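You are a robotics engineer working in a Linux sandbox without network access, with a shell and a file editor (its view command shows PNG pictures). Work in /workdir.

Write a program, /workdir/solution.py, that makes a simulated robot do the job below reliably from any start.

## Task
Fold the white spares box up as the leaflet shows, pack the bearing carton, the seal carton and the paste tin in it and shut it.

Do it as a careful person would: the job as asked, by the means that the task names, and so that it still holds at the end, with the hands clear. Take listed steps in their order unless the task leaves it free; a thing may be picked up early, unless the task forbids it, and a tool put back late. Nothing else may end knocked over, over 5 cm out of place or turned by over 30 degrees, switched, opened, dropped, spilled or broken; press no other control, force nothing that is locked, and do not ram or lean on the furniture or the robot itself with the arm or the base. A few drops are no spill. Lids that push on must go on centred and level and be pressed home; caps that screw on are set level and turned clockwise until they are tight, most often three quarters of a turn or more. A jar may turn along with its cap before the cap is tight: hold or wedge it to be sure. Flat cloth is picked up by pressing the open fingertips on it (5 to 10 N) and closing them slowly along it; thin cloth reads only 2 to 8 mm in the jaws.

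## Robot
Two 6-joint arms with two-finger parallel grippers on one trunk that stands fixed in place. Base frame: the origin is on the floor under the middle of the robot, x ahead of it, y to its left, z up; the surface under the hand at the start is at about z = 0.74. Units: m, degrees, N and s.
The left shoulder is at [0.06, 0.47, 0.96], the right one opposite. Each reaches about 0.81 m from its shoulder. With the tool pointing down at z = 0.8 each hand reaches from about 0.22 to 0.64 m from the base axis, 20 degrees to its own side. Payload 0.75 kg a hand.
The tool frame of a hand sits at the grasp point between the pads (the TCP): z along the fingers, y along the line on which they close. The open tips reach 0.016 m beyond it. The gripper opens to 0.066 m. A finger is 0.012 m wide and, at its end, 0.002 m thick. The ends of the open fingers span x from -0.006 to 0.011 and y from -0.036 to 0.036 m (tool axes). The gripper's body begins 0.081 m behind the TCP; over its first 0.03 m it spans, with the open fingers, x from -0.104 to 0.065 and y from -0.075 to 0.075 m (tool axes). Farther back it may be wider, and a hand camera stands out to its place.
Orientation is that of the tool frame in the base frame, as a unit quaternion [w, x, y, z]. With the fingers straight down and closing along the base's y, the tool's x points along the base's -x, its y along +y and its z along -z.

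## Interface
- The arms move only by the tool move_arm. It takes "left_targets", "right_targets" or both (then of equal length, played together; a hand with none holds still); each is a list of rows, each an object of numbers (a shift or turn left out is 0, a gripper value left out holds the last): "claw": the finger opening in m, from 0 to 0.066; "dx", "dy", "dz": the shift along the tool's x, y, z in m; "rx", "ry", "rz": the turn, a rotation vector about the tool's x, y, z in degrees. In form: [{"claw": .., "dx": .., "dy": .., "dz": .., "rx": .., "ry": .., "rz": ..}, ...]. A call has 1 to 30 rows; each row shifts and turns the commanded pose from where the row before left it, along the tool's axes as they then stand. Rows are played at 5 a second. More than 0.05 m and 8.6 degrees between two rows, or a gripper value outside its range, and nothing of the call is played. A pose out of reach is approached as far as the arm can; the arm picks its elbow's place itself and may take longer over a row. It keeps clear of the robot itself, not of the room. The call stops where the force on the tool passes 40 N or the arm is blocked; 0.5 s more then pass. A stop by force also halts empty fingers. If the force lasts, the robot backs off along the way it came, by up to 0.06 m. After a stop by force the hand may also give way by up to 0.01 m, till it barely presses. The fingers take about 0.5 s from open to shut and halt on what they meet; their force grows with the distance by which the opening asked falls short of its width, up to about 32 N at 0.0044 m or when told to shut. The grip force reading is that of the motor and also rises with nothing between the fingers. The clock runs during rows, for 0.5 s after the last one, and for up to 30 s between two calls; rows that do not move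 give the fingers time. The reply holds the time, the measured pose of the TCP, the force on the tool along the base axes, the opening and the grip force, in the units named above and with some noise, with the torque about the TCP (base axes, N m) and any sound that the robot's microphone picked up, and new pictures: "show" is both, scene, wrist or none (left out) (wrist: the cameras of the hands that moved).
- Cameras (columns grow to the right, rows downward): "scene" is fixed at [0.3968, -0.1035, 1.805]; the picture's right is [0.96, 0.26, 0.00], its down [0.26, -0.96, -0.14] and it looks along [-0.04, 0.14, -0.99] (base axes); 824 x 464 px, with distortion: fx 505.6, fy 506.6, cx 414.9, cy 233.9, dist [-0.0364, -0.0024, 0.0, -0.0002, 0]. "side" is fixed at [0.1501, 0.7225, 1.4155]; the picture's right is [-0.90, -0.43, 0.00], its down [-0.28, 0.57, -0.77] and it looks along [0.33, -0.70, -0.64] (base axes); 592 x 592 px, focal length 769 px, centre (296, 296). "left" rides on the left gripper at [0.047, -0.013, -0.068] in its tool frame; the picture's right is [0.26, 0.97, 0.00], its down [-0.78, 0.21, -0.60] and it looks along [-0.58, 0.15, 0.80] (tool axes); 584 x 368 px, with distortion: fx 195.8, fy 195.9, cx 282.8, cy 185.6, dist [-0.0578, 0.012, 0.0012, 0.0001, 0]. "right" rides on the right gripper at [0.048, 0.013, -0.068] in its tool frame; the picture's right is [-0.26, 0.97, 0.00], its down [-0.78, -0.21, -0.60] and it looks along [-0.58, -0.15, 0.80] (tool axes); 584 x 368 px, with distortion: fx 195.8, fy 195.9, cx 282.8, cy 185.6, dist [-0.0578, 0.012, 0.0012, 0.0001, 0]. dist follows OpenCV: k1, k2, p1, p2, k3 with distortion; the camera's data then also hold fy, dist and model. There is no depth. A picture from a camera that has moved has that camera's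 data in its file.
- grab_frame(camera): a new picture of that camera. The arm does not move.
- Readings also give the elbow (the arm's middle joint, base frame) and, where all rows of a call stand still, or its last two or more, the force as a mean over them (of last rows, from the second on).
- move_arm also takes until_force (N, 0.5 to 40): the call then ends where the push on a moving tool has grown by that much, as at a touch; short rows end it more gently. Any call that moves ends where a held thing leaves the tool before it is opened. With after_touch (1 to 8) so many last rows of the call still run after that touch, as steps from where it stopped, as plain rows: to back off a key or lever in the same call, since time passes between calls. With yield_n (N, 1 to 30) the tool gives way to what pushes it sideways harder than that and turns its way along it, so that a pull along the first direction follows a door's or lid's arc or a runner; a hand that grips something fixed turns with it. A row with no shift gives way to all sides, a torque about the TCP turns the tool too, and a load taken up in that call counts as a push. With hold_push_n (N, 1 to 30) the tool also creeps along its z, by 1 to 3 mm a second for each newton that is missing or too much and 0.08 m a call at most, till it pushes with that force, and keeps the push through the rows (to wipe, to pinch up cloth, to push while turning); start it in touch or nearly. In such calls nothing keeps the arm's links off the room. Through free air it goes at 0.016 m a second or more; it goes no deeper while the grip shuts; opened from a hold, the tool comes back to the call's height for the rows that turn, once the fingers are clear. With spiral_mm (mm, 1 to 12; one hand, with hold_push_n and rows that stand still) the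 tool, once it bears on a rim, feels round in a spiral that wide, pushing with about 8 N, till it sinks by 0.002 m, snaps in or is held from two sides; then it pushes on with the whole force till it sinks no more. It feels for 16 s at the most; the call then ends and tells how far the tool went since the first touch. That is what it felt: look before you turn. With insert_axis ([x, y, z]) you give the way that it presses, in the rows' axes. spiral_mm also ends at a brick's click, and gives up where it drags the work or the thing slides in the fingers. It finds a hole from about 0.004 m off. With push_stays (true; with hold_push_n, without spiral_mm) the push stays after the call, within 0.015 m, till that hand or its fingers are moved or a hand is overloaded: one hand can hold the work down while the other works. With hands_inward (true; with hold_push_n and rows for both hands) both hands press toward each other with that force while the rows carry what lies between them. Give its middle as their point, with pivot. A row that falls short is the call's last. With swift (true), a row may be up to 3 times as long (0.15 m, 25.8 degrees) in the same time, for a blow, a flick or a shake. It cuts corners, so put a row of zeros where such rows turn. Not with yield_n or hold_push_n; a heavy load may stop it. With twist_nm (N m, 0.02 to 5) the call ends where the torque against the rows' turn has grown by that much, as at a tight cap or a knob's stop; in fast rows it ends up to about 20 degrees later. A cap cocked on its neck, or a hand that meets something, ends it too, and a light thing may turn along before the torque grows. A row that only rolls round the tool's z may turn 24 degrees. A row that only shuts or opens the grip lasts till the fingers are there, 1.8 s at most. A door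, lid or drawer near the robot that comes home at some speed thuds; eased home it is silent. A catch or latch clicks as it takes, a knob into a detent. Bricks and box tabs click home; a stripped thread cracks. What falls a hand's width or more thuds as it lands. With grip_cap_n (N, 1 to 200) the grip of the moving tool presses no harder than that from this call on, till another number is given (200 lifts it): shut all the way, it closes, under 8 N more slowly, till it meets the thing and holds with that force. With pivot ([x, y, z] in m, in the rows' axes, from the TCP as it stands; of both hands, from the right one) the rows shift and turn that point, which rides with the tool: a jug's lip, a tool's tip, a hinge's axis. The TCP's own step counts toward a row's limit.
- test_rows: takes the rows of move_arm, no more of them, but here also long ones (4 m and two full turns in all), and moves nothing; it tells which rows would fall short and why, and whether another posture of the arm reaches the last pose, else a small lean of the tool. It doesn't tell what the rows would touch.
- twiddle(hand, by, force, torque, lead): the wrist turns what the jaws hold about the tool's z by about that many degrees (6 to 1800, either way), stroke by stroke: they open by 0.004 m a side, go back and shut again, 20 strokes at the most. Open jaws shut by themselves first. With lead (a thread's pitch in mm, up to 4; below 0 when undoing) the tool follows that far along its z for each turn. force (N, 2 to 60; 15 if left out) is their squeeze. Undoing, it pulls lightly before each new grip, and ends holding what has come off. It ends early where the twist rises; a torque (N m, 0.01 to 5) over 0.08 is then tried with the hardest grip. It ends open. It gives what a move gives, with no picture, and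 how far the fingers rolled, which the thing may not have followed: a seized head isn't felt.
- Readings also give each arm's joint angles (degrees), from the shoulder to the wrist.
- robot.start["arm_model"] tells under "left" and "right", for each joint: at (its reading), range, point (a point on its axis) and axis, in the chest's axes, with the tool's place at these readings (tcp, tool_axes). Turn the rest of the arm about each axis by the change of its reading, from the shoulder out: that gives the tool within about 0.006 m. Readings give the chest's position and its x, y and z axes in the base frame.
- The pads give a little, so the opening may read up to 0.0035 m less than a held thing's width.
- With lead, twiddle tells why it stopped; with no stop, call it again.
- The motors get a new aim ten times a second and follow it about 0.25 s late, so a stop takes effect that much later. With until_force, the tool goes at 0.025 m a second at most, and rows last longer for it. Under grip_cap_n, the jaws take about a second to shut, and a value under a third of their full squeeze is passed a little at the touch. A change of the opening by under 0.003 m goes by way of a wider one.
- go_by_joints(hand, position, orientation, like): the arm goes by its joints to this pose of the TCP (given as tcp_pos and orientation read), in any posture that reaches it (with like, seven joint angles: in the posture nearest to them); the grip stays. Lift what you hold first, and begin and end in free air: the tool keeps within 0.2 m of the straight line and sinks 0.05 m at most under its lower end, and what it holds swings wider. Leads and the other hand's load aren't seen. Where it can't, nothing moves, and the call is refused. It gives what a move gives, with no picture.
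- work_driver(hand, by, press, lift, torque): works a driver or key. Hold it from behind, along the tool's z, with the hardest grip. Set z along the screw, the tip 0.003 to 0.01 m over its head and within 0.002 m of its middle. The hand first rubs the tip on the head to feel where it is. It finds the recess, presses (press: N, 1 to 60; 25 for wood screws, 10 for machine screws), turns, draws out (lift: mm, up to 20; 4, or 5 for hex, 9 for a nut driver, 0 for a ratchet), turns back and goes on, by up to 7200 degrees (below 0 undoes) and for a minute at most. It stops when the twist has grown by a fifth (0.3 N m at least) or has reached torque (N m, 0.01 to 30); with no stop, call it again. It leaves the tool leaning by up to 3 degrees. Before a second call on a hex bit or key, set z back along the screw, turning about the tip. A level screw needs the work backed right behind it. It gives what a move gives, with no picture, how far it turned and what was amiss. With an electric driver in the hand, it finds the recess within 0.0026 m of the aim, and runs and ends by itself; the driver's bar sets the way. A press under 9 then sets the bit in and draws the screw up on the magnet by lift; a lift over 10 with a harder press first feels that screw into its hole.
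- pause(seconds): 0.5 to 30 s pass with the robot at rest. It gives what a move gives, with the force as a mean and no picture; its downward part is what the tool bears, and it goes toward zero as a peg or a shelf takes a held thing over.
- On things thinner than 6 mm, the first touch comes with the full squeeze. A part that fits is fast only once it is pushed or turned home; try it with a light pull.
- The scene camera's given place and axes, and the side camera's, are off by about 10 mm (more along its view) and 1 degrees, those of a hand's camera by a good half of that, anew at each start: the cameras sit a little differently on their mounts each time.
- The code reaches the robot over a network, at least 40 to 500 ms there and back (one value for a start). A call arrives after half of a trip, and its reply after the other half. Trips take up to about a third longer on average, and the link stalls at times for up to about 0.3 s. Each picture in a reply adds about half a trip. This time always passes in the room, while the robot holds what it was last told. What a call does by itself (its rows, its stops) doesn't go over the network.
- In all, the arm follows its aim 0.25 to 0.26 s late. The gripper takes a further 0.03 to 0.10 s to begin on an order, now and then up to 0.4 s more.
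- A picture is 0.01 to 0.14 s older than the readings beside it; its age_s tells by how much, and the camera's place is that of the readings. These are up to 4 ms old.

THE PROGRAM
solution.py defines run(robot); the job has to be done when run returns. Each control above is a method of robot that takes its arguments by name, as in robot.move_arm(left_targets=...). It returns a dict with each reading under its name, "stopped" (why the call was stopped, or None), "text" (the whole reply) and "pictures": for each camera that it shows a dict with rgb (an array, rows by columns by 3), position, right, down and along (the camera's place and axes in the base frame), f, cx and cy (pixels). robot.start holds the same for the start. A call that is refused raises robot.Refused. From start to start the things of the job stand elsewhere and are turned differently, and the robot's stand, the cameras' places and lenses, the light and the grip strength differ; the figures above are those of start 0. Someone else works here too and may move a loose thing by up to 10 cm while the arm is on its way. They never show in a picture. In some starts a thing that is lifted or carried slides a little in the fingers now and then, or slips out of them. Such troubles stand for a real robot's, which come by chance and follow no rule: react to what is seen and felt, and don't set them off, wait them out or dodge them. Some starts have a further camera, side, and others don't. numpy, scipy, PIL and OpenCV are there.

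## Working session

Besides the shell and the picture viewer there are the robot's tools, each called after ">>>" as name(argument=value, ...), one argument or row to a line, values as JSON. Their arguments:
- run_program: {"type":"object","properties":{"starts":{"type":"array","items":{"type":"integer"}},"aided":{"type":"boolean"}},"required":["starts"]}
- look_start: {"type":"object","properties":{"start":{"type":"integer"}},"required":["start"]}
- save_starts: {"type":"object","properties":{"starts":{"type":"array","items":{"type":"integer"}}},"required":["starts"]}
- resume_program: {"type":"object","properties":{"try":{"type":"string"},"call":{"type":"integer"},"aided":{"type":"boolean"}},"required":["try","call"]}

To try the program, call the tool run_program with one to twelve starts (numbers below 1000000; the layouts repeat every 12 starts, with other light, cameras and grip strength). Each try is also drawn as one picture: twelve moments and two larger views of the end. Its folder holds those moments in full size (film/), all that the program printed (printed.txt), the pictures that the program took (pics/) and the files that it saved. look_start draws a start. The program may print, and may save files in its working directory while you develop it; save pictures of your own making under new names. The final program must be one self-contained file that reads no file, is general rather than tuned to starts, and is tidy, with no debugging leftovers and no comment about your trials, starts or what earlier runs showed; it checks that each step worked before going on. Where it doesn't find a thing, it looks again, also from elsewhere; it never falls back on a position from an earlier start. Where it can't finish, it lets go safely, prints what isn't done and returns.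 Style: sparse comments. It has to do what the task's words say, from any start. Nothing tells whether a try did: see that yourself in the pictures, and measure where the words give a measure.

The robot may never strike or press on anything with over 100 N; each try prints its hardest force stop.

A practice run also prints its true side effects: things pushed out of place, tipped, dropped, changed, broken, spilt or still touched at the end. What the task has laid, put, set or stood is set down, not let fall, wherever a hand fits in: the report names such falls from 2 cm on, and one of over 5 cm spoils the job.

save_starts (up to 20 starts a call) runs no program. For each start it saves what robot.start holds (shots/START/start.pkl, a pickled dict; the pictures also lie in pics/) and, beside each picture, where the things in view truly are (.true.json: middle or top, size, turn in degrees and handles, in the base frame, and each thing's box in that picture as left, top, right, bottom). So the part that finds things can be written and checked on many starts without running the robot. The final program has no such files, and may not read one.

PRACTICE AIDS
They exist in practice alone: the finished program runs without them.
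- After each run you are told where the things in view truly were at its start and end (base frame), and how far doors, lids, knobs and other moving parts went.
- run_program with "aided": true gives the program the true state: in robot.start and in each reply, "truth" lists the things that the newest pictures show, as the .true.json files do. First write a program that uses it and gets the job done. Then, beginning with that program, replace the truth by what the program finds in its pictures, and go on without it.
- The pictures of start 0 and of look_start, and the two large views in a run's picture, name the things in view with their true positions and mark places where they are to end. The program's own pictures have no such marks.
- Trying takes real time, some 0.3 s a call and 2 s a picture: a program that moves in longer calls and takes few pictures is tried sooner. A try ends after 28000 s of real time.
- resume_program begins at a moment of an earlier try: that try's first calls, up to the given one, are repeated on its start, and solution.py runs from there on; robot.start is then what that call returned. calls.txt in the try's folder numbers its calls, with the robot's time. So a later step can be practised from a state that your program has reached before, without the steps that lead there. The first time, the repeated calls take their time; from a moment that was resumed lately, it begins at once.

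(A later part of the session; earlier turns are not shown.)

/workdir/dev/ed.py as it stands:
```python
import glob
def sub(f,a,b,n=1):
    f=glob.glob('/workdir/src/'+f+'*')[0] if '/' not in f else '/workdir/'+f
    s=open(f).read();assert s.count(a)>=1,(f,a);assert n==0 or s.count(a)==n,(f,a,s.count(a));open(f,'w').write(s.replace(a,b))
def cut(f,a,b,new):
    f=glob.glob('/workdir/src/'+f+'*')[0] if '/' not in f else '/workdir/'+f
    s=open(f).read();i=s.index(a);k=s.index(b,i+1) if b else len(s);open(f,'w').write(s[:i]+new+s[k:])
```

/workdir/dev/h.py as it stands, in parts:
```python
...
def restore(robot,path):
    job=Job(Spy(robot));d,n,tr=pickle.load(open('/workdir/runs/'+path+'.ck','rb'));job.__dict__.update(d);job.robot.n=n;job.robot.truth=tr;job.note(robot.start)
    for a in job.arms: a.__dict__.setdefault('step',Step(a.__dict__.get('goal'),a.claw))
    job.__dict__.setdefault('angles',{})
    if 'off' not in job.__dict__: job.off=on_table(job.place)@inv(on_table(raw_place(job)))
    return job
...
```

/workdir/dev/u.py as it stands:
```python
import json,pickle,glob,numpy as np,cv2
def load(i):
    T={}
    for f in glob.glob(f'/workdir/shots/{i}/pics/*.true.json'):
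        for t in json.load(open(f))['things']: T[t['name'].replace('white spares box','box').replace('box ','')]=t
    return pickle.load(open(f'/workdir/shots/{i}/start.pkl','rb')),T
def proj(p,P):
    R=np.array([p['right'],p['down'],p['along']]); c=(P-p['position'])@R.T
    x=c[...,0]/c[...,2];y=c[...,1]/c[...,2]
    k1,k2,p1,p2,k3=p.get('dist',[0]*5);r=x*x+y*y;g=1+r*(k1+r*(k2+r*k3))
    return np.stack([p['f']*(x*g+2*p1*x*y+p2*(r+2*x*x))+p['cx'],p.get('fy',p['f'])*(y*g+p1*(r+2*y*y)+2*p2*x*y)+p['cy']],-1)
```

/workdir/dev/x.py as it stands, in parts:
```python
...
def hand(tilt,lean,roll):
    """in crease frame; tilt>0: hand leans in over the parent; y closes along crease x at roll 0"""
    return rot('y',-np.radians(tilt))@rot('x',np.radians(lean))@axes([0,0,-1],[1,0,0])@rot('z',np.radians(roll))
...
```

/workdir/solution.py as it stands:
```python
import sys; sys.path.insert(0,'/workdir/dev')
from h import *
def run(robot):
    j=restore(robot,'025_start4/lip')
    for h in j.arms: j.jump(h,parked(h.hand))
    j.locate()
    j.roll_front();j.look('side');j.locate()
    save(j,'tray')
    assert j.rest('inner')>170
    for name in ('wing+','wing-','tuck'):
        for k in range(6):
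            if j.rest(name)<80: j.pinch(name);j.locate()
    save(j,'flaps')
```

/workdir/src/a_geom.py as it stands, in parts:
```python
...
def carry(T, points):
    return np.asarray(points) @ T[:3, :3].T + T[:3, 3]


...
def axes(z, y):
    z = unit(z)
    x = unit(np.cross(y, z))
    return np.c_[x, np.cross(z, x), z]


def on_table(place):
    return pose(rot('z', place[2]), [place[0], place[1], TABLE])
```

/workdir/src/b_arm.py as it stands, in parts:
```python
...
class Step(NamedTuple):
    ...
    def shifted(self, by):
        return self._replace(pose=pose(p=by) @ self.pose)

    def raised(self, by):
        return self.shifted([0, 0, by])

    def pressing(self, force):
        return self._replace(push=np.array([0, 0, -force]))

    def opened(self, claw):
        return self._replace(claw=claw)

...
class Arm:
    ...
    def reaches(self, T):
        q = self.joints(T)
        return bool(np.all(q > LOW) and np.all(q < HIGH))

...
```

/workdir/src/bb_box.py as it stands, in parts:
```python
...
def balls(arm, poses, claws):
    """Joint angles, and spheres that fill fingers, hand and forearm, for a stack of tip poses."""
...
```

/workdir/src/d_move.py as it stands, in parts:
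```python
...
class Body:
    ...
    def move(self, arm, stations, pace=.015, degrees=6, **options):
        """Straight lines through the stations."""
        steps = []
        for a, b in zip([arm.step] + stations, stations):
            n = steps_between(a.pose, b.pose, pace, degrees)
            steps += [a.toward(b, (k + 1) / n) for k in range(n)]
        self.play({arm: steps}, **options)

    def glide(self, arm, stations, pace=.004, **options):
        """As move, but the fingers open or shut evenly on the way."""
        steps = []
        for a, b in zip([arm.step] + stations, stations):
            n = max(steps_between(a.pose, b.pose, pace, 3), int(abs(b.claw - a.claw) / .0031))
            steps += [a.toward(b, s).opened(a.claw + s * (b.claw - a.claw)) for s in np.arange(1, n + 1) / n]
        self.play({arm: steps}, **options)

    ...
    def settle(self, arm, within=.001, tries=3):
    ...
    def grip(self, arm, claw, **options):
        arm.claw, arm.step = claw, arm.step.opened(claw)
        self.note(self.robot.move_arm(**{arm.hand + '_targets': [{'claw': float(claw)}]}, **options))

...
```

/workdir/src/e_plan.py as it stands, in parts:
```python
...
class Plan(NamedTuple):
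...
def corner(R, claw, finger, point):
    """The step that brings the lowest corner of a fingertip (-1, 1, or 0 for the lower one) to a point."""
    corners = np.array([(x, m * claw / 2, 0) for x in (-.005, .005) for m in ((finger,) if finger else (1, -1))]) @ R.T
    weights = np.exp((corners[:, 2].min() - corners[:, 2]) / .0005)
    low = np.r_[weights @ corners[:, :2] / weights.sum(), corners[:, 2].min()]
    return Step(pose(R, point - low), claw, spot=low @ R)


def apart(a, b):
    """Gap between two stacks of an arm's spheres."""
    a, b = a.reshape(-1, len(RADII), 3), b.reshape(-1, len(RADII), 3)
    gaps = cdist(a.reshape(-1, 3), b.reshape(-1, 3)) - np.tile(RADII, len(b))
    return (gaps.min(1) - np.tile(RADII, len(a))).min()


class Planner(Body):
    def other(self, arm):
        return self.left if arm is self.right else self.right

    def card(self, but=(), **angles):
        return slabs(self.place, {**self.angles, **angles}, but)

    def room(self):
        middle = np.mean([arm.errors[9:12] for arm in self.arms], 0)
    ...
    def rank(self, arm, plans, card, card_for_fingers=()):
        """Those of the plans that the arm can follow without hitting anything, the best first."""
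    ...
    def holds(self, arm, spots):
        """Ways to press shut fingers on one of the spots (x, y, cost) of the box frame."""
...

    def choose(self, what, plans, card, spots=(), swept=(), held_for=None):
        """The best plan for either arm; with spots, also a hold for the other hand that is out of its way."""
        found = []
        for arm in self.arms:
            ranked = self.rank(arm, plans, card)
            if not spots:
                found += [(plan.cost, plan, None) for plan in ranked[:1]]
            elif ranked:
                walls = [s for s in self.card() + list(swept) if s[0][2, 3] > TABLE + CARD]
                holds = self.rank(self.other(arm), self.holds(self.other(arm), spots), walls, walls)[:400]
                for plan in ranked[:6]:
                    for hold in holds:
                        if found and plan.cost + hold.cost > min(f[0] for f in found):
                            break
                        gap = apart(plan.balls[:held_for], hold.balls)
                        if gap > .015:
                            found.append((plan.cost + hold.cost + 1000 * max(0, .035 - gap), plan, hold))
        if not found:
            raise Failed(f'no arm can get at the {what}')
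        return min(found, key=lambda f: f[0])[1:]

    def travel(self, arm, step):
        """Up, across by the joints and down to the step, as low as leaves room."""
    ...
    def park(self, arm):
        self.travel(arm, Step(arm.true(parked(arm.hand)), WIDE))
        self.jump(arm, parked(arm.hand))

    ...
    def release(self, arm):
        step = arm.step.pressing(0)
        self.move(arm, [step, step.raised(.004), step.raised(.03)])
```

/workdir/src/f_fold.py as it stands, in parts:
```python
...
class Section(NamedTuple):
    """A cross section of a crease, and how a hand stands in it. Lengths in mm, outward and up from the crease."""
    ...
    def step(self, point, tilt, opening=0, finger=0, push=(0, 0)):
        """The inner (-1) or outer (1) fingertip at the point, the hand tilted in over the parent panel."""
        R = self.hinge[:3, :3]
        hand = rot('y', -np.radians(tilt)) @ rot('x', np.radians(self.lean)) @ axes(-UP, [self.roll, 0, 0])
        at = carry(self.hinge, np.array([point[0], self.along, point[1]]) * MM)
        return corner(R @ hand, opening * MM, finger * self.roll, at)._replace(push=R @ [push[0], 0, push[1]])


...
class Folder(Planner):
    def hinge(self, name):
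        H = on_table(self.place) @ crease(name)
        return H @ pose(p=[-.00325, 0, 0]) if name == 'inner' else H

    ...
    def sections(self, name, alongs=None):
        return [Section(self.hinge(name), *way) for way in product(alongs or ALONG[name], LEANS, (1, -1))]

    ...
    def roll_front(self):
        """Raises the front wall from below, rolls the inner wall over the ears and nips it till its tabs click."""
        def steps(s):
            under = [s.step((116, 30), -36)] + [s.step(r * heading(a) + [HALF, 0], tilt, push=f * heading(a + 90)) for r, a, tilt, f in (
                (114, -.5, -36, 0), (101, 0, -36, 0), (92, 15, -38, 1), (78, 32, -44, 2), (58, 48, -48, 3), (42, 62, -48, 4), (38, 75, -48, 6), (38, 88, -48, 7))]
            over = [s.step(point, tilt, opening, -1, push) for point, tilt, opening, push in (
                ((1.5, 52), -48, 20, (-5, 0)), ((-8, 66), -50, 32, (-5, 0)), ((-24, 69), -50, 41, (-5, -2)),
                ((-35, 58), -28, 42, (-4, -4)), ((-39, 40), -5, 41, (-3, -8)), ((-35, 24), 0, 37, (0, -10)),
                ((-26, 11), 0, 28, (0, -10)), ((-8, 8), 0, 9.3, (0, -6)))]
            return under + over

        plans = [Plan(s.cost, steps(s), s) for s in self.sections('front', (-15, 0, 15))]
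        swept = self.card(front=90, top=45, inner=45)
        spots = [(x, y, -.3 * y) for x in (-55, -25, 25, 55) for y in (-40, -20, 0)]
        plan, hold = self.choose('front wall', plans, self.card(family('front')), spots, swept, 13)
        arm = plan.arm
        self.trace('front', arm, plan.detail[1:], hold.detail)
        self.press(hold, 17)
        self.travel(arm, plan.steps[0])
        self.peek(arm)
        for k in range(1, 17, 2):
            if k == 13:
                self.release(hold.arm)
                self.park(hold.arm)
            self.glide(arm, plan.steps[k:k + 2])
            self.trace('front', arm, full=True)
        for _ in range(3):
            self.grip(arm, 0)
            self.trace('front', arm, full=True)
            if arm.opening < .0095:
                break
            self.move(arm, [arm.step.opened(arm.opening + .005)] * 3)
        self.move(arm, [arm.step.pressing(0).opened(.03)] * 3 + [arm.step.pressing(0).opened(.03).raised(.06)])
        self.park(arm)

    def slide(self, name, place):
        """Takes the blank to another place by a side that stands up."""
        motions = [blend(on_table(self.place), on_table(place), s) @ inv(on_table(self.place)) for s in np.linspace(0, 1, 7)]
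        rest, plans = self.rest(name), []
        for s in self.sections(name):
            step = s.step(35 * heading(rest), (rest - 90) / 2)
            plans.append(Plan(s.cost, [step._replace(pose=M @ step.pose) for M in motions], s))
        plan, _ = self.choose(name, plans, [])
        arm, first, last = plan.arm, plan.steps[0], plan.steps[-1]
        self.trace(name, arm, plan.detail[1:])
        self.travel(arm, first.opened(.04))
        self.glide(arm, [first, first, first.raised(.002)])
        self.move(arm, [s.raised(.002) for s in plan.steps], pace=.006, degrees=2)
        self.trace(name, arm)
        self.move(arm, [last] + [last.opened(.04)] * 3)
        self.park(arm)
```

```bash
cd /workdir; dev/l | grep . | sed -E 's/ (Sn|Sf|E..)\??=[0-9.]+//g' | cut -c1-330
```

```text
== /workdir/runs/027_start4
-> shift [0.1 0.4 0.1] 344  box 389,-56,2 -4 t0 I?=5.1
344 front left [15  0  1] [ 25   0  22  60 135]: 
352  box 388,-57,1 -4 t0 I=5.1 |  err [ 2.3  1.4 -0.2] op 0.0 g 17 F [-9.  7.  5.]
354  box 389,-58,1 -4 t0 F=12.4 T=15.4 I=41.4 |  err [4.1 1.1 5.5] op 0.0 g 16 F [-2.  5. -4.]
356  box 389,-58,1 -4 t0 F=74.1 T=5.2 I=19.9 |  err [ 1.7 -7.3 16.5] op 0.0 g 17 F [-10.  12.  15.]
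358  box 389,-58,1 -4 t0 F=91.1 T=4.6 I=19.8 |  err [ 0.8 -5.4 11.4] op 0.0 g 17 F [-8. 15. 11.]
360  box 388,-59,1 -4 t0 F=90.9 T=6.9 I=19.9 |  err [-1.6  0.4 -2.3] op 31.3 g 0 F [ 5. -0. -5.]
362  box 388,-59,1 -4 t0 F=92.0 T=39.1 I=42.9 |  err [ 0.3 -0.3  0.9] op 40.7 g 0 F [-8. 12.  6.]
368  box 387,-71,2 -4 t0 F=58.4 T=21.3 I=46.1 |  err [ -5.5   7.4 -16.3] op 38.4 g 0 F [-10.  15.   1.]
370  box 386,-77,2 -4 t0 F=63.7 T=18.7 I=30.5 |  err [-4.1 -6.6 -0.3] op 16.8 g 15 F [  8. -18.   8.]
372  box 386,-77,2 -4 t0 F=63.7 T=18.7 I=30.5 |  err [-4.1 -6.5 -0.3] op 16.8 g 15 F [  7. -17.   9.]
375  box 386,-72,2 -4 t0 F=71.3 T=12.2 I=20.4 |  err [-1.6 -4.8  4.3] op 10.6 g 18 F [ 0. -5. 11.]
378  box 388,-68,2 -3 t0 F=74.9 T=9.3 I=25.4 |  err [-1.6 -3.4  4.2] op 8.0 g 20 F [-6.  5. 10.]
-> shift [  0.1 -18.    1. ] 384  box 389,-74,2 -3 t0 F?=52.2 T?=17.2 I?=34.6
CHECKPOINT tray call 384 t 773.5
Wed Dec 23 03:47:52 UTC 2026
```

```bash
cd /workdir; PYTHONPATH=dev python3 - <<'E'
from ed import *
sub('f_','''            if k == 13:
                self.release(hold.arm)
                self.park(hold.arm)
''','')
sub('f_',"spots, swept, 13)","spots, swept)")
sub('f_',"for y in (-40, -20, 0)]","for y in (-50, -40, -30, -20)]")
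sub('f_','''raised(.06)])
        self.park(arm)
''','''raised(.06)])
        self.park(arm)
        self.release(hold.arm)
        self.park(hold.arm)
''')
sub('e_',", held_for=None","");sub('e_',"plan.balls[:held_for]","plan.balls")
E
N=300 python3 dev/dry.py | cut -c1-150 | grep front; rm -f *.ck
```

```text
Traceback (most recent call last):
  File "/workdir/dev/dry.py", line 41, in <module>
    with contextlib.redirect_stdout(b): runpy.run_path('/workdir/solution.py')['run'](Fake(int(sys.argv[1]) if len(sys.argv)>1 else 4))
                                        ~~~~~~~~~~~~~~~~~~~~~~~~~~~~~~~~~~~~~~~~~~~~~^^^^^^^^^^^^^^^^^^^^^^^^^^^^^^^^^^^^^^^^^^^^^^^^^^
  File "/workdir/solution.py", line 7, in run
    j.roll_front();j.look('side');j.locate()
    ~~~~~~~~~~~~^^
  File "/workdir/dev/dry.py", line 30, in g
    def g(j,*a): old(j,*a);f(j,*a)
                 ~~~^^^^^^
  File "/workdir/src/f_fold.py", line 199, in roll_front
    plan, hold = self.choose('front wall', plans, self.card(family('front')), spots, swept)
                 ~~~~~~~~~~~^^^^^^^^^^^^^^^^^^^^^^^^^^^^^^^^^^^^^^^^^^^^^^^^^^^^^^^^^^^^^^^
  File "/workdir/src/e_plan.py", line 89, in choose
    raise Failed(f'no arm can get at the {what}')
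h.Failed: no arm can get at the front wall
```

>>> resume_program(
  try="025_start4",
  call=341,
  aided=true,
)

```text
start 4: the program crashed; ended at 711 s after 3 calls; force stops 0; side effects: none; picture: runs/028_start4/film.png
truly, at the start (base frame, m): white spares box middle [0.407, -0.038, 0.741], turned -168.0 degrees; bearing carton middle [0.426, 0.224, 0.749], turned -112.0 degrees; white spares box inside top [0.408, -0.04, 0.743], turned -168.0 degrees; seal carton middle [0.584, 0.336, 0.749], turned 152.0 degrees; paste tin middle [0.33, 0.27, 0.749], turned -89.0 degrees; white spares box right side middle [0.297, -0.061, 0.741], turned to 0.0 degrees (shut 90.0, open 0.0); white spares box right front ear middle [0.276, 0.044, 0.741], turned to -0.0 degrees (shut 90.0, open 0.0); white spares box front wall middle [0.385, 0.067, 0.741], turned to -0.0 degrees (shut 90.0, open 0.0); white spares box right back ear middle [0.319, -0.165, 0.741], turned to 0.0 degrees (shut 90.0, open 0.0); white spares box wall top middle [0.379, 0.095, 0.741], turned to -0.0 degrees (shut 90.0, open 0.0); white spares box inner wall middle [0.374, 0.123, 0.741], turned to -0.0 degrees (shut 90.0, open 0.0); white spares box back wall middle [0.429, -0.143, 0.741], turned to -0.0 degrees (shut 90.0, open 0.0); white spares box left side middle [0.517, -0.015, 0.741], turned to 0.0 degrees (shut 90.0, open 0.0); white spares box left front ear middle [0.495, 0.09, 0.741], turned to -0.0 degrees (shut 90.0, open 0.0); white spares box right lid wing middle [0.351, -0.267, 0.741], turned to 0.0 degrees (shut 90.0, open 0.0); white spares box left back ear middle [0.539, -0.119, 0.741], turned to 0.0 degrees (shut 90.0, open 0.0)
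truly, at the end (base frame, m): white spares box middle [0.389, -0.056, 0.742], turned 176.0 degrees; bearing carton middle [0.426, 0.224, 0.749], turned -112.0 degrees; white spares box inside top [0.388, -0.058, 0.743], turned 176.0 degrees; seal carton middle [0.584, 0.336, 0.749], turned 152.0 degrees; paste tin middle [0.33, 0.27, 0.749], turned -89.0 degrees; white spares box lid flap middle [0.368, -0.362, 0.742], turned to 0.0 degrees (shut 90.0, open 0.0); push cap middle [0.4, -0.555, 0.746], turned -90.0 degrees; bumper roller middle [0.355, -0.63, 0.749], turned -90.0 degrees; push cap middle [0.49, -0.555, 0.746], turned -90.0 degrees; white spares box lid middle [0.375, -0.265, 0.741], turned to 0.0 degrees (shut 90.0, open 0.0); axle nut middle [0.445, -0.615, 0.747], turned -90.0 degrees; white spares box right lid wing middle [0.273, -0.262, 0.742], turned to 0.1 degrees (shut 90.0, open 0.0); white spares box left lid wing middle [0.476, -0.275, 0.742], turned to 0.1 degrees (shut 90.0, open 0.0); axle spacer middle [0.355, -0.705, 0.744], turned -90.0 degrees; sealed bearing middle [0.445, -0.69, 0.744], turned -90.0 degrees; drive wheel middle [0.56, -0.65, 0.761], turned -90.0 degrees
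truly, parts that move: white spares box right side turns from 90 (shut) to 0 (open) degrees: 0 at the start, 0 to 0 on the way, 0 at the end; white spares box right front ear turns from 90 (shut) to 0 (open) degrees: -0 at the start, -0 to -0 on the way, -0 at the end; white spares box front wall turns from 90 (shut) to 0 (open) degrees: -0 at the start, -0 to -0 on the way, -0 at the end; white spares box right back ear turns from 90 (shut) to 0 (open) degrees: 0 at the start, 0 to 0 on the way, 0 at the end; white spares box wall top turns from 90 (shut) to 0 (open) degrees: -0 at the start, -0 to -0 on the way, -0 at the end; white spares box inner wall turns from 90 (shut) to 0 (open) degrees: -0 at the start, -0 to -0 on the way, -0 at the end; white spares box back wall turns from 90 (shut) to 0 (open) degrees: -0 at the start, -0 to -0 on the way, -0 at the end; white spares box left side turns from 90 (shut) to 0 (open) degrees: 0 at the start, 0 to 0 on the way, 0 at the end
Traceback (most recent call last):
  File "solution.py", line 7, in run
    j.roll_front();j.look('side');j.locate()
    ~~~~~~~~~~~~^^
  File "/workdir/src/f_fold.py", line 199, in roll_front
    plan, hold = self.choose('front wall', plans, self.card(family('front')), spots, swept)
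                 ~~~~~~~~~~~^^^^^^^^^^^^^^^^^^^^^^^^^^^^^^^^^^^^^^^^^^^^^^^^^^^^^^^^^^^^^^^
  File "/workdir/src/e_plan.py", line 89, in choose
    raise Failed(f'no arm can get at the {what}')
h.Failed: no arm can get at the front wall
```

```bash
cd /workdir; dev/l | grep . | sed -E 's/ (Sn|Sf|E..)\??=[0-9.]+//g' | cut -c1-330
```

```text
== /workdir/runs/028_start4
-> shift [0.1 0.4 0.1] 344  box 389,-56,2 -4 t0 I?=5.1
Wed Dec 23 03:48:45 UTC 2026
```

```bash
cd /workdir; cp solution.py /tmp/sol.py; cat > solution.py <<'E'
import sys; sys.path.insert(0,'/workdir/dev')
from h import *
def run(robot):
    j=restore(robot,'025_start4/lip')
    def ch(what,plans,card,spots,swept):
        r=j.rank(j.left,plans,card);print(len(r),[p.detail[1:] for p in r[:8]])
        walls=[s for s in j.card()+list(swept) if s[0][2,3]>TABLE+CARD]
        H=j.rank(j.right,j.holds(j.right,spots),walls,walls);print(len(H))
        for p in r[:3]:
            g=[apart(p.balls,h.balls) for h in H]
            print([(H[k].detail,int(k),round(g[k]*1e3)) for k in np.argsort(g)[::-1][:5]])
        raise SystemExit
    j.choose=ch;j.roll_front()
E
N=10 python3 dev/dry.py; cp /tmp/sol.py solution.py
```

```text
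7 [(0, 0, 1), (15, 0, 1), (-15, 0, 1), (-15, -10, 1), (0, -10, 1), (15, 10, 1), (0, 10, 1)]
1323
[((-25, -40, 46, 60, 0), 1248, 37), ((25, -20, 46, 30, 135), 1233, 30), ((25, -40, 46, 0, -135), 1322, 28), ((-25, -30, 46, 60, 0), 1156, 28), ((25, -30, 46, 0, 0), 1320, 27)]
[((-25, -40, 46, 60, 0), 1248, 38), ((25, -20, 46, 30, 135), 1233, 31), ((-25, -30, 46, 60, 0), 1156, 28), ((25, -30, 35, 90, 135), 1144, 28), ((25, -40, 46, 0, -135), 1322, 28)]
[((-25, -40, 46, 60, 0), 1248, 37), ((25, -40, 46, 0, -135), 1322, 33), ((25, -20, 46, 30, 135), 1233, 31), ((-25, -30, 35, -30, -135), 1300, 31), ((-25, -30, 35, -30, 135), 1294, 28)]
```

```bash
cd /workdir; PYTHONPATH=dev python3 - <<'E'
from ed import *
cut('e_','def apart','class Planner','''def apart(way, stands):
    """For each stand of one arm's spheres, the gap to the other arm's spheres all along its way."""
    way, points = way.reshape(-1, len(RADII), 3), stands.reshape(-1, 3)
    gaps = np.min([(cdist(points, spheres) - RADII).min(1) for spheres in way], 0)
    return (gaps.reshape(stands.shape[:-1]) - RADII).min(-1)


''')
cut('e_','                holds = self.rank(','        if not found','''                holds = self.rank(self.other(arm), self.holds(self.other(arm), spots), walls, walls)
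                for plan in ranked[:4] if holds else ():
                    gaps = apart(plan.balls, np.array([hold.balls for hold in holds]))
                    found += [(plan.cost + hold.cost + 1000 * max(0, .035 - gap), plan, hold)
                              for hold, gap in zip(holds, gaps) if gap > .015]
''')
E
time N=300 python3 dev/dry.py | cut -c1-150 | grep front; rm -f *.ck
```

```text
343 front left [15  0  1] [ 25 -20  35  90 135]: 
real	0m9.135s
user	0m9.079s
sys	0m0.181s
```

>>> resume_program(
  try="025_start4",
  call=341,
  aided=true,
)

```text
start 4: the program crashed; ended at 748 s after 22 calls; force stops 1, the hardest at 40 N; side effects: spares box is still touched; spares box inner is still touched; picture: runs/029_start4/film.png
truly, at the start (base frame, m): white spares box middle [0.407, -0.038, 0.741], turned -168.0 degrees; bearing carton middle [0.426, 0.224, 0.749], turned -112.0 degrees; white spares box inside top [0.408, -0.04, 0.743], turned -168.0 degrees; seal carton middle [0.584, 0.336, 0.749], turned 152.0 degrees; paste tin middle [0.33, 0.27, 0.749], turned -89.0 degrees; white spares box right side middle [0.297, -0.061, 0.741], turned to 0.0 degrees (shut 90.0, open 0.0); white spares box right front ear middle [0.276, 0.044, 0.741], turned to -0.0 degrees (shut 90.0, open 0.0); white spares box front wall middle [0.385, 0.067, 0.741], turned to -0.0 degrees (shut 90.0, open 0.0); white spares box right back ear middle [0.319, -0.165, 0.741], turned to 0.0 degrees (shut 90.0, open 0.0); white spares box wall top middle [0.379, 0.095, 0.741], turned to -0.0 degrees (shut 90.0, open 0.0); white spares box inner wall middle [0.374, 0.123, 0.741], turned to -0.0 degrees (shut 90.0, open 0.0); white spares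 box back wall middle [0.429, -0.143, 0.741], turned to -0.0 degrees (shut 90.0, open 0.0); white spares box left side middle [0.517, -0.015, 0.741], turned to 0.0 degrees (shut 90.0, open 0.0); white spares box left front ear middle [0.495, 0.09, 0.741], turned to -0.0 degrees (shut 90.0, open 0.0); white spares box right lid wing middle [0.351, -0.267, 0.741], turned to 0.0 degrees (shut 90.0, open 0.0); white spares box left back ear middle [0.539, -0.119, 0.741], turned to 0.0 degrees (shut 90.0, open 0.0)
truly, at the end (base frame, m): white spares box middle [0.39, -0.058, 0.741], turned 176.0 degrees; bearing carton middle [0.426, 0.224, 0.749], turned -112.0 degrees; white spares box inside top [0.39, -0.059, 0.743], turned 176.0 degrees; seal carton middle [0.584, 0.336, 0.749], turned 152.0 degrees; paste tin middle [0.33, 0.27, 0.749], turned -89.0 degrees; white spares box wall top middle [0.395, 0.019, 0.795], turned to 40.1 degrees (shut 90.0, open 0.0); white spares box inner wall middle [0.393, -0.008, 0.795], turned to 52.4 degrees (shut 90.0, open 0.0); white spares box front wall middle [0.395, 0.023, 0.767], turned to 92.6 degrees (shut 90.0, open 0.0); white spares box left side middle [0.48, -0.064, 0.767], turned to 82.2 degrees (shut 90.0, open 0.0); white spares box right front ear middle [0.331, 0.012, 0.77], turned to 114.8 degrees (shut 90.0, open 0.0); white spares box left back ear middle [0.446, -0.145, 0.771], turned to 80.0 degrees (shut 90.0, open 0.0); white spares box left front ear middle [0.457, 0.007, 0.771], turned to 108.6 degrees (shut 90.0, open 0.0); white spares box back wall middle [0.383, -0.165, 0.742], turned to 0.2 degrees (shut 90.0, open 0.0); white spares box right back ear middle [0.323, -0.134, 0.77], turned to 85.2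 degrees (shut 90.0, open 0.0); white spares box right side middle [0.3, -0.052, 0.767], turned to 83.0 degrees (shut 90.0, open 0.0); white spares box lid middle [0.376, -0.266, 0.742], turned to -0.2 degrees (shut 90.0, open 0.0)
truly, parts that move: white spares box right side turns from 90 (shut) to 0 (open) degrees: 0 at the start, 0 to 86.6 on the way, 83 at the end; white spares box right front ear turns from 90 (shut) to 0 (open) degrees: -0 at the start, -0 to 126.8 on the way, 114.8 at the end; white spares box front wall turns from 90 (shut) to 0 (open) degrees: -0 at the start, -0.1 to 92.8 on the way, 92.6 at the end; white spares box right back ear turns from 90 (shut) to 0 (open) degrees: 0 at the start, 0 to 85.2 on the way, 85.2 at the end; white spares box wall top turns from 90 (shut) to 0 (open) degrees: -0 at the start, -0 to 40.1 on the way, 40.1 at the end; white spares box inner wall turns from 90 (shut) to 0 (open) degrees: -0 at the start, -0 to 52.4 on the way, 52.4 at the end; white spares box back wall turns from 90 (shut) to 0 (open) degrees: -0 at the start, -0 to 0.2 on the way, 0.2 at the end; white spares box left side turns from 90 (shut) to 0 (open) degrees: 0 at the start, 0 to 86.8 on the way, 82.2 at the end
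Traceback (most recent call last):
  File "solution.py", line 7, in run
    j.roll_front();j.look('side');j.locate()
    ~~~~~~~~~~~~^^
  File "/workdir/src/f_fold.py", line 206, in roll_front
    self.glide(arm, plan.steps[k:k + 2])
    ~~~~~~~~~~^^^^^^^^^^^^^^^^^^^^^^^^^^
  File "/workdir/src/d_move.py", line 65, in glide
    self.play({arm: steps}, **options)
    ~~~~~~~~~^^^^^^^^^^^^^^^^^^^^^^^^^
  File "/workdir/src/d_move.py", line 49, in play
    raise Failed('an arm was stopped: ' + self.reply['stopped'])
h.Failed: an arm was stopped: stopped in row 12 (left hand): the force on the tool passed its limit at 40 N (the readings are from after the stop); the commanded pose is now the measured one
```

```bash
cd /workdir; dev/l | grep . | sed -E 's/ (Sn|Sf|E..)\??=[0-9.]+//g' | cut -c1-330
```

```text
== /workdir/runs/029_start4
-> shift [0.1 0.4 0.1] 344  box 389,-56,2 -4 t0 I?=5.1
344 front left [15  0  1] [ 25 -20  35  90 135]: 
352  box 389,-56,1 -4 t0 I=4.7 |  err [ 1.9  2.5 -0.1] op 0.0 g 15 F [-8.  8.  4.]
354  box 389,-57,1 -4 t0 F=12.7 T=15.0 I=43.0 |  err [4.1 0.9 5.1] op 0.0 g 16 F [-3.  6. -4.]
356  box 389,-57,1 -4 t0 F=75.5 T=5.1 I=20.9 |  err [ 1.7 -7.  16.8] op 0.0 g 15 F [-9. 12. 14.]
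358  box 389,-57,1 -4 t0 F=92.1 T=4.4 I=20.7 |  err [ 1.1 -4.6 11.2] op 0.0 g 15 F [-10.  17.  12.]
360  box 390,-58,1 -4 t0 F=91.6 T=6.9 I=21.4 |  err [-1.   1.3 -2.3] op 31.7 g 0 F [ 6. -0. -6.]
362  box 390,-58,1 -4 t0 F=92.7 T=35.2 I=45.8 |  err [ 0.2 -0.3  1.6] op 40.7 g 0 F [-6.  9.  7.]
   [363] stopped in row 12 (left hand): the force on the tool passed its limit at 40 N (the readings are from after the stop); the commanded pose is now the measured one
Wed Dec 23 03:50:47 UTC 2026
```

```bash
cd /workdir; PYTHONPATH=dev python3 - <<'E'
from ed import *
cut('f_',"                (114, -.5, -36, 0)","            return under + over",'''                (114, -.5, -36, 0), (101, 0, -36, 0), (92, 15, -38, 1), (78, 30, -44, 1), (58, 42, -48, 2), (40, 56, -48, 2), (36, 70, -48, 3), (38, 82, -48, 4))]
            over = [s.step(point, tilt, opening, -1, push) for point, tilt, opening, push in (
                ((7, 54), -48, 20, (-4, 0)), ((-3, 72), -50, 32, (-3, 0)), ((-16, 79), -50, 44, (-3, 0)), ((-29, 68), -42, 46, (-2, -3)),
                ((-35, 53), -25, 44, (-1, -6)), ((-36, 38), -8, 41, (0, -8)), ((-32, 23), -4, 35, (0, -10)),
                ((-24, 11), -2, 27, (0, -10)), ((-8, 8), 0, 9.3, (0, -8)))]
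''')
sub('f_','''        for k in range(1, 17, 2):
            self.glide(arm, plan.steps[k:k + 2])
''','''        for k in range(1, 18):
            self.glide(arm, plan.steps[k:k + 1])
''')
E
N=300 python3 dev/dry.py | cut -c1-150 | grep front; rm -f *.ck
```

```text
343 front left [15  0  1] [ 25 -20  35  90 135]: 
```

>>> resume_program(
  try="025_start4",
  call=341,
  aided=true,
)

```text
start 4: the program crashed; ended at 783 s after 61 calls; force stops 0; side effects: none; picture: runs/030_start4/film.png
truly, at the start (base frame, m): white spares box middle [0.407, -0.038, 0.741], turned -168.0 degrees; bearing carton middle [0.426, 0.224, 0.749], turned -112.0 degrees; white spares box inside top [0.408, -0.04, 0.743], turned -168.0 degrees; seal carton middle [0.584, 0.336, 0.749], turned 152.0 degrees; paste tin middle [0.33, 0.27, 0.749], turned -89.0 degrees; white spares box right side middle [0.297, -0.061, 0.741], turned to 0.0 degrees (shut 90.0, open 0.0); white spares box right front ear middle [0.276, 0.044, 0.741], turned to -0.0 degrees (shut 90.0, open 0.0); white spares box front wall middle [0.385, 0.067, 0.741], turned to -0.0 degrees (shut 90.0, open 0.0); white spares box right back ear middle [0.319, -0.165, 0.741], turned to 0.0 degrees (shut 90.0, open 0.0); white spares box wall top middle [0.379, 0.095, 0.741], turned to -0.0 degrees (shut 90.0, open 0.0); white spares box inner wall middle [0.374, 0.123, 0.741], turned to -0.0 degrees (shut 90.0, open 0.0); white spares box back wall middle [0.429, -0.143, 0.741], turned to -0.0 degrees (shut 90.0, open 0.0); white spares box left side middle [0.517, -0.015, 0.741], turned to 0.0 degrees (shut 90.0, open 0.0); white spares box left front ear middle [0.495, 0.09, 0.741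], turned to -0.0 degrees (shut 90.0, open 0.0); white spares box right lid wing middle [0.351, -0.267, 0.741], turned to 0.0 degrees (shut 90.0, open 0.0); white spares box left back ear middle [0.539, -0.119, 0.741], turned to 0.0 degrees (shut 90.0, open 0.0)
truly, at the end (base frame, m): white spares box middle [0.389, -0.057, 0.741], turned 175.0 degrees; bearing carton middle [0.426, 0.224, 0.749], turned -112.0 degrees; white spares box inside top [0.389, -0.058, 0.743], turned 175.0 degrees; seal carton middle [0.584, 0.336, 0.749], turned 152.0 degrees; paste tin middle [0.33, 0.27, 0.749], turned -89.0 degrees; white spares box lid flap middle [0.364, -0.362, 0.742], turned to 0.0 degrees (shut 90.0, open 0.0); push cap middle [0.4, -0.555, 0.746], turned -90.0 degrees; bumper roller middle [0.355, -0.63, 0.749], turned -90.0 degrees; push cap middle [0.49, -0.555, 0.746], turned -90.0 degrees; white spares box lid middle [0.372, -0.265, 0.742], turned to -0.0 degrees (shut 90.0, open 0.0); axle nut middle [0.445, -0.615, 0.747], turned -90.0 degrees; white spares box right lid wing middle [0.27, -0.26, 0.742], turned to 0.1 degrees (shut 90.0, open 0.0); white spares box left lid wing middle [0.473, -0.277, 0.742], turned to 0.1 degrees (shut 90.0, open 0.0); axle spacer middle [0.355, -0.705, 0.744], turned -90.0 degrees; sealed bearing middle [0.445, -0.69, 0.744], turned -90.0 degrees; white spares box back wall middle [0.38, -0.163, 0.742], turned to 0.0 degrees (shut 90.0, open 0.0)
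truly, parts that move: white spares box right side turns from 90 (shut) to 0 (open) degrees: 0 at the start, 0 to 87.8 on the way, 87.7 at the end; white spares box right front ear turns from 90 (shut) to 0 (open) degrees: -0 at the start, -0 to 90.2 on the way, 85.7 at the end; white spares box front wall turns from 90 (shut) to 0 (open) degrees: -0 at the start, -0.1 to 90.6 on the way, 51.9 at the end; white spares box right back ear turns from 90 (shut) to 0 (open) degrees: 0 at the start, 0 to 85.2 on the way, 85.1 at the end; white spares box wall top turns from 90 (shut) to 0 (open) degrees: -0 at the start, -0 to 57.7 on the way, 28 at the end; white spares box inner wall turns from 90 (shut) to 0 (open) degrees: -0 at the start, -0 to 123.2 on the way, 72.2 at the end; white spares box back wall turns from 90 (shut) to 0 (open) degrees: -0 at the start, -0 to 0.2 on the way, 0 at the end; white spares box left side turns from 90 (shut) to 0 (open) degrees: 0 at the start, 0 to 87.8 on the way, 86.9 at the end
Traceback (most recent call last):
  File "solution.py", line 9, in run
    assert j.rest('inner')>170
           ^^^^^^^^^^^^^^^^^^^
AssertionError
```

```bash
cd /workdir; dev/l | grep . | sed -E 's/ (Eb.)\??=[0-9.]+//g; s/\.[0-9]//g; s/ +/ /g' | cut -c1-230
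```

```text
== /workdir/runs/030_start4
-> shift [0 0 0] 344 box 389,-56,2 -4 t0 Sn?=86 Sf?=86 Efn?=85 Eff?=79 I?=5
344 front left [15 0 1] [ 25 -20 35 90 135]: 
352 box 389,-56,1 -4 t0 Sn=86 Sf=86 Efn=85 Eff=79 I=5 | err [ 1 -0 1] op 0 g 15 F [-6. 4. 4.]
354 box 389,-56,1 -4 t0 Sn=86 Sf=86 Efn=85 Eff=79 I=5 | err [1 2 0] op 0 g 16 F [-9. 8. 5.]
356 box 389,-57,1 -4 t0 Sn=86 Sf=86 Efn=85 Eff=79 T=12 I=17 | err [ 2 8 -2] op 0 g 15 F [-3. 10. -4.]
358 box 390,-57,1 -4 t0 Sn=86 Sf=86 Efn=85 Eff=79 F=9 T=14 I=42 | err [4 2 4] op 0 g 15 F [-2. 5. -4.]
360 box 390,-57,1 -4 t0 Sn=86 Sf=85 Efn=85 Eff=80 F=40 T=8 I=25 | err [3 1 2] op 0 g 15 F [-7. 8. 4.]
362 box 390,-58,1 -4 t0 Sn=86 Sf=83 Efn=85 Eff=83 F=57 T=3 I=20 | err [3 1 3] op 0 g 15 F [-8. 11. 6.]
364 box 390,-58,1 -4 t0 Sn=86 Sf=82 Efn=86 Eff=85 F=67 T=3 I=20 | err [3. 1 1] op 0 g 16 F [-8. 9. 3.]
366 box 390,-58,1 -4 t0 Sn=86 Sf=82 Efn=88 Eff=87 F=80 T=3 I=20 | err [ 0 -0 0] op 0 g 15 F [-7. 10. 4.]
368 box 390,-58,1 -4 t0 Sn=86 Sf=82 Efn=89 Eff=88 F=84 T=3 I=20 | err [-1 -2 -2] op 20 g 0 F [ 8. -5. -8.]
370 box 390,-58,1 -4 t0 Sn=86 Sf=82 Efn=89 Eff=89 F=86 T=4 I=20 | err [-0 0 -2] op 31 g 0 F [ 4. -2. -7.]
372 box 390,-58,1 -4 t0 Sn=86 Sf=82 Efn=90 Eff=90 F=90 T=7 I=25 | err [-0 -2 3] op 43 g 0 F [-2. 4. -4.]
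374 box 390,-58,1 -4 t0 Sn=86 Sf=82 Efn=90 Eff=91 F=90 T=16 I=46 | err [-0 -2 3] op 44 g 1 F [-6. 8. 7.]
376 box 390,-58,1 -4 t0 Sn=86 Sf=82 Efn=90 Eff=91 F=90 T=18 I=86 | err [-0 1 -2] op 44 g 1 F [-6. 8. 5.]
378 box 390,-58,1 -4 t0 Sn=86 Sf=83 Efn=89 Eff=89 F=89 T=16 I=111 | err [-3 1 -5. ] op 44 g 1 F [-9. 10. 6.]
380 box 390,-58,1 -4 t0 Sn=86 Sf=84 Efn=89 Eff=89 F=89 T=26 I=115 | err [-4 -2 -2] op 36 g 2 F [-7. 6. 8.]
382 box 390,-57,1 -4 t0 Sn=86 Sf=86 Efn=89 Eff=89 F=89 T=33 I=120 | err [-5 -3. -5] op 31 g 2 F [-2. 0. 5.]
384 box 390,-56,1 -5 t0 Sn=87 Sf=87 Efn=89 Eff=89 F=90 T=45 I=123 | err [-5 -4 -7] op 16 g 19 F [-4. 1. 2.]
386 box 390,-56,1 -5 t0 Sn=87 Sf=87 Efn=89 Eff=89 F=90 T=48 I=122 | err [-6. -4 -7] op 15 g 15 F [-3. 1. 3.]
389 box 390,-56,1 -5 t0 Sn=87 Sf=87 Efn=90 Eff=90 F=90 T=54 I=122 | err [-5 -1 -7] op 10 g 21 F [-6. 7. 5.]
392 box 390,-56,1 -5 t0 Sn=87 Sf=87 Efn=90 Eff=90 F=90 T=57 I=121 | err [-5 -0 -7] op 8 g 21 F [-1. 0. 8.]
-> shift [ 0. -0 -1. ] 402 box 389,-57,1 -5 t0 Sn?=87 Sf?=86 Efn?=85 Eff?=86 F?=51 T?=28 I?=72
CHECKPOINT tray call 402 t 782
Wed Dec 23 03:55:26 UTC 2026
```

```bash
cd /workdir
PYTHONPATH=dev python3 - <<'E'
from ed import *
sub('f_',"(-1, -6)), ((-36, 38), -8, 41, (0, -8)), ((-32, 23), -4, 35, (0, -10)),\n                ((-24, 11), -2, 27, (0, -10)), ((-8, 8), 0, 9.3, (0, -8)))]",
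"(-2, -4)), ((-36, 38), -8, 41, (-1, -5)), ((-32, 23), -4, 35, (0, -7)),\n                ((-24, 12), -2, 27, (0, -7)), ((-7, 11), 0, 8.5, (0, -5)))]")
cut('f_','''        for _ in range(3):
            self.grip(arm, 0)''','    def slide','''        self.grip(arm, .0085)
        self.release(hold.arm)
        self.press_top(arm, hold.arm)
        self.move(arm, [arm.step.pressing(0).opened(.03)] * 3 + [arm.step.pressing(0).opened(.03).raised(.06)])
        self.park(arm)

    def press_top(self, nipper, arm):
        """Presses on the top of the nipped front wall, which sinks its tabs into their slots."""
        B = on_table(self.place)
        self.move(nipper, [nipper.step.pressing(0)] * 2)
        x, y, _ = carry(inv(B), nipper.tip[:3, 3]) + [0, nipper.opening / 2 - .0065, 0]
        standing, plans = balls(nipper, nipper.tip, nipper.opening)[1], []
        for along, lean, roll in product((-.07, -.055, .055, .07), range(-50, 51, 10), (90, -90)):
            step = corner(B[:3, :3] @ aim(0, lean, roll), 0., 0, carry(B, [along, y, .055]))
            gap = apart(balls(arm, np.array([step.pose, step.raised(.04).pose]), [0, 0])[1], standing)
            if gap > .012:
                plans.append(Plan(.3 * abs(lean) + 1000 * max(0, .035 - gap), [step], (along * 1000, lean, roll)))
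        plan = self.rank(arm, plans, self.card(front=90, top=90, inner=90))[0]
        step = plan.steps[0]
        self.trace('top', arm, plan.detail, x * 1000, y * 1000)
        self.travel(arm, step.raised(.03).shifted(-.1 * B[:3, 1]))
        self.move(arm, [step.raised(.03), step.raised(.01)])
        self.settle(arm)
        self.peek(arm)
        self.trace('top', nipper, full=True)
        for force in (0, 8, 16, 21, 25):
            self.move(arm, [step.pressing(force)] * 2, pace=.004)
            self.trace('top', arm, full=True)
            if norm(arm.force) > 32:
                break
        self.grip(nipper, 0.)
        self.trace('top', nipper, full=True)
        self.release(arm)
        self.move(arm, [arm.step.shifted(-.1 * B[:3, 1])])
        self.park(arm)

''')
sub('f_','''        for k in range(1, 18):
            self.glide(arm, plan.steps[k:k + 1])
''','''        for k in range(1, 18, 4):
            self.glide(arm, plan.steps[k:k + 4])
''')
E
N=300 python3 dev/dry.py | cut -c1-150 | grep -E 'front|top'; rm -f *.ck
```

```text
343 front left [15  0  1] [ 25 -20  35  90 135]: Traceback (most recent call last):
  File "/workdir/dev/dry.py", line 41, in <module>
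    with contextlib.redirect_stdout(b): runpy.run_path('/workdir/solution.py')['run'](Fake(int(sys.argv[1]) if len(sys.argv)>1 else 4))
                                        ~~~~~~~~~~~~~~~~~~~~~~~~~~~~~~~~~~~~~~~~~~~~~^^^^^^^^^^^^^^^^^^^^^^^^^^^^^^^^^^^^^^^^^^^^^^^^^^
  File "/workdir/solution.py", line 7, in run
    j.roll_front();j.look('side');j.locate()
    ~~~~~~~~~~~~^^
  File "/workdir/dev/dry.py", line 30, in g
    def g(j,*a): old(j,*a);f(j,*a)
                 ~~~^^^^^^
  File "/workdir/src/f_fold.py", line 210, in roll_front
    self.press_top(arm, hold.arm)
    ~~~~~~~~~~~~~~^^^^^^^^^^^^^^^
  File "/workdir/src/f_fold.py", line 225, in press_top
    plan = self.rank(arm, plans, self.card(front=90, top=90, inner=90))[0]
           ~~~~~~~~~^^^^^^^^^^^^^^^^^^^^^^^^^^^^^^^^^^^^^^^^^^^^^^^^^^^
  File "/workdir/src/e_plan.py", line 43, in rank
    q, centres = balls(arm, np.array([[s.pose for s in p.steps] for p in plans]),
                 ~~~~~^^^^^^^^^^^^^^^^^^^^^^^^^^^^^^^^^^^^^^^^^^^^^^^^^^^^^^^^^^^
                       np.array([[s.claw for s in p.steps] for p in plans]))
                       ^^^^^^^^^^^^^^^^^^^^^^^^^^^^^^^^^^^^^^^^^^^^^^^^^^^^^
  File "/workdir/src/bb_box.py", line 77, in balls
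    q = inverse(arm.hand, inv(arm.base()) @ poses @ inv(TIP))
                          ~~~~~~~~~~~~~~~~^~~~~~~
ValueError: matmul: Input operand 1 has a mismatch in its core dimension 0, with gufunc signature (n?,k),(k,m?)->(n?,m?) (size 0 is different from 4)
```

```bash
cd /workdir; cp solution.py /tmp/sol.py; cat > solution.py <<'E'
import sys; sys.path.insert(0,'/workdir/dev')
from h import *
def run(robot):
    j=restore(robot,'025_start4/lip');B=on_table(j.place)
    for al,le in((0,0),(-30,0),(-50,0),(-50,10),(-50,-10),(50,0),(50,10),(50,-10)):
      for ro in (1,-1):
        st=Section(j.hinge('front'),al,le,ro).step((-7,11),0,8.5,-1)
        if not j.left.reaches(st.pose): print(al,le,ro,'no');continue
        standing=balls(j.left,st.pose,.009)[1];out=[]
        for along,az,lean,roll in product((-.07,.07),(0,30,60,90),range(0,51,10),(90,-90)):
            R=aim(az,lean,0);R=axes(R[:,2],np.cross(R[:,2],[0,roll,0]))
            s=corner(B[:3,:3]@R,0.,0,carry(B,[along,.076,.055]))
            if j.right.reaches(s.pose): out.append((round(apart(balls(j.right,s.pose,0)[1],standing)*1e3),along,az,lean,roll))
        print(al,le,ro,sorted(out)[::-1][:2],sorted(o for o in out if o[2]==0)[::-1][:1])
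E
N=20 python3 dev/dry.py; cp /tmp/sol.py solution.py
```

```text
0 0 1 [(22, -0.07, 0, 50, 90), (22, -0.07, 0, 50, -90)] [(22, -0.07, 0, 50, 90)]
0 0 -1 [(4, -0.07, 60, 50, -90), (0, -0.07, 90, 50, -90)] [(-13, -0.07, 0, 50, -90)]
-30 0 1 [(47, -0.07, 0, 50, 90), (47, -0.07, 0, 50, -90)] [(47, -0.07, 0, 50, 90)]
-30 0 -1 [(13, -0.07, 60, 50, -90), (12, -0.07, 0, 50, -90)] [(12, -0.07, 0, 50, -90)]
-50 0 1 no
-50 0 -1 [(30, -0.07, 0, 50, 90), (30, -0.07, 0, 50, -90)] [(30, -0.07, 0, 50, 90)]
-50 10 1 no
-50 10 -1 no
-50 -10 1 [(50, -0.07, 0, 50, 90), (50, -0.07, 0, 50, -90)] [(50, -0.07, 0, 50, 90)]
-50 -10 -1 [(18, -0.07, 0, 50, 90), (18, -0.07, 0, 50, -90)] [(18, -0.07, 0, 50, 90)]
50 0 1 [(15, 0.07, 90, 50, -90), (4, 0.07, 90, 40, -90)] [(-18, -0.07, 0, 50, 90)]
50 0 -1 [(23, 0.07, 90, 50, -90), (22, 0.07, 90, 50, 90)] [(-25, 0.07, 0, 20, 90)]
50 10 1 [(1, 0.07, 90, 50, -90), (-3, -0.07, 0, 50, 90)] [(-3, -0.07, 0, 50, 90)]
50 10 -1 [(13, 0.07, 90, 50, -90), (11, 0.07, 90, 50, 90)] [(-29, -0.07, 0, 50, -90)]
50 -10 1 [(23, 0.07, 90, 50, -90), (12, 0.07, 90, 40, -90)] [(-23, -0.07, 0, 50, 90)]
50 -10 -1 [(34, 0.07, 90, 50, 90), (34, 0.07, 90, 50, -90)] [(-10, 0.07, 0, 20, 90)]
```

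```bash
cd /workdir; PYTHONPATH=dev python3 - <<'E'
from ed import *
sub('f_',"self.sections('front', (-15, 0, 15))]","self.sections('front', (-25, -35)) if s.roll > 0]")
E
N=300 python3 dev/dry.py 2>&1| cut -c1-150 | grep -E 'front|top|Error|Failed'; rm -f *.ck
```

```text
343 front left [-35   0   1] [-55 -20  22  30  90]: 
362 top right [-70  40 -90] 33 79: 
```

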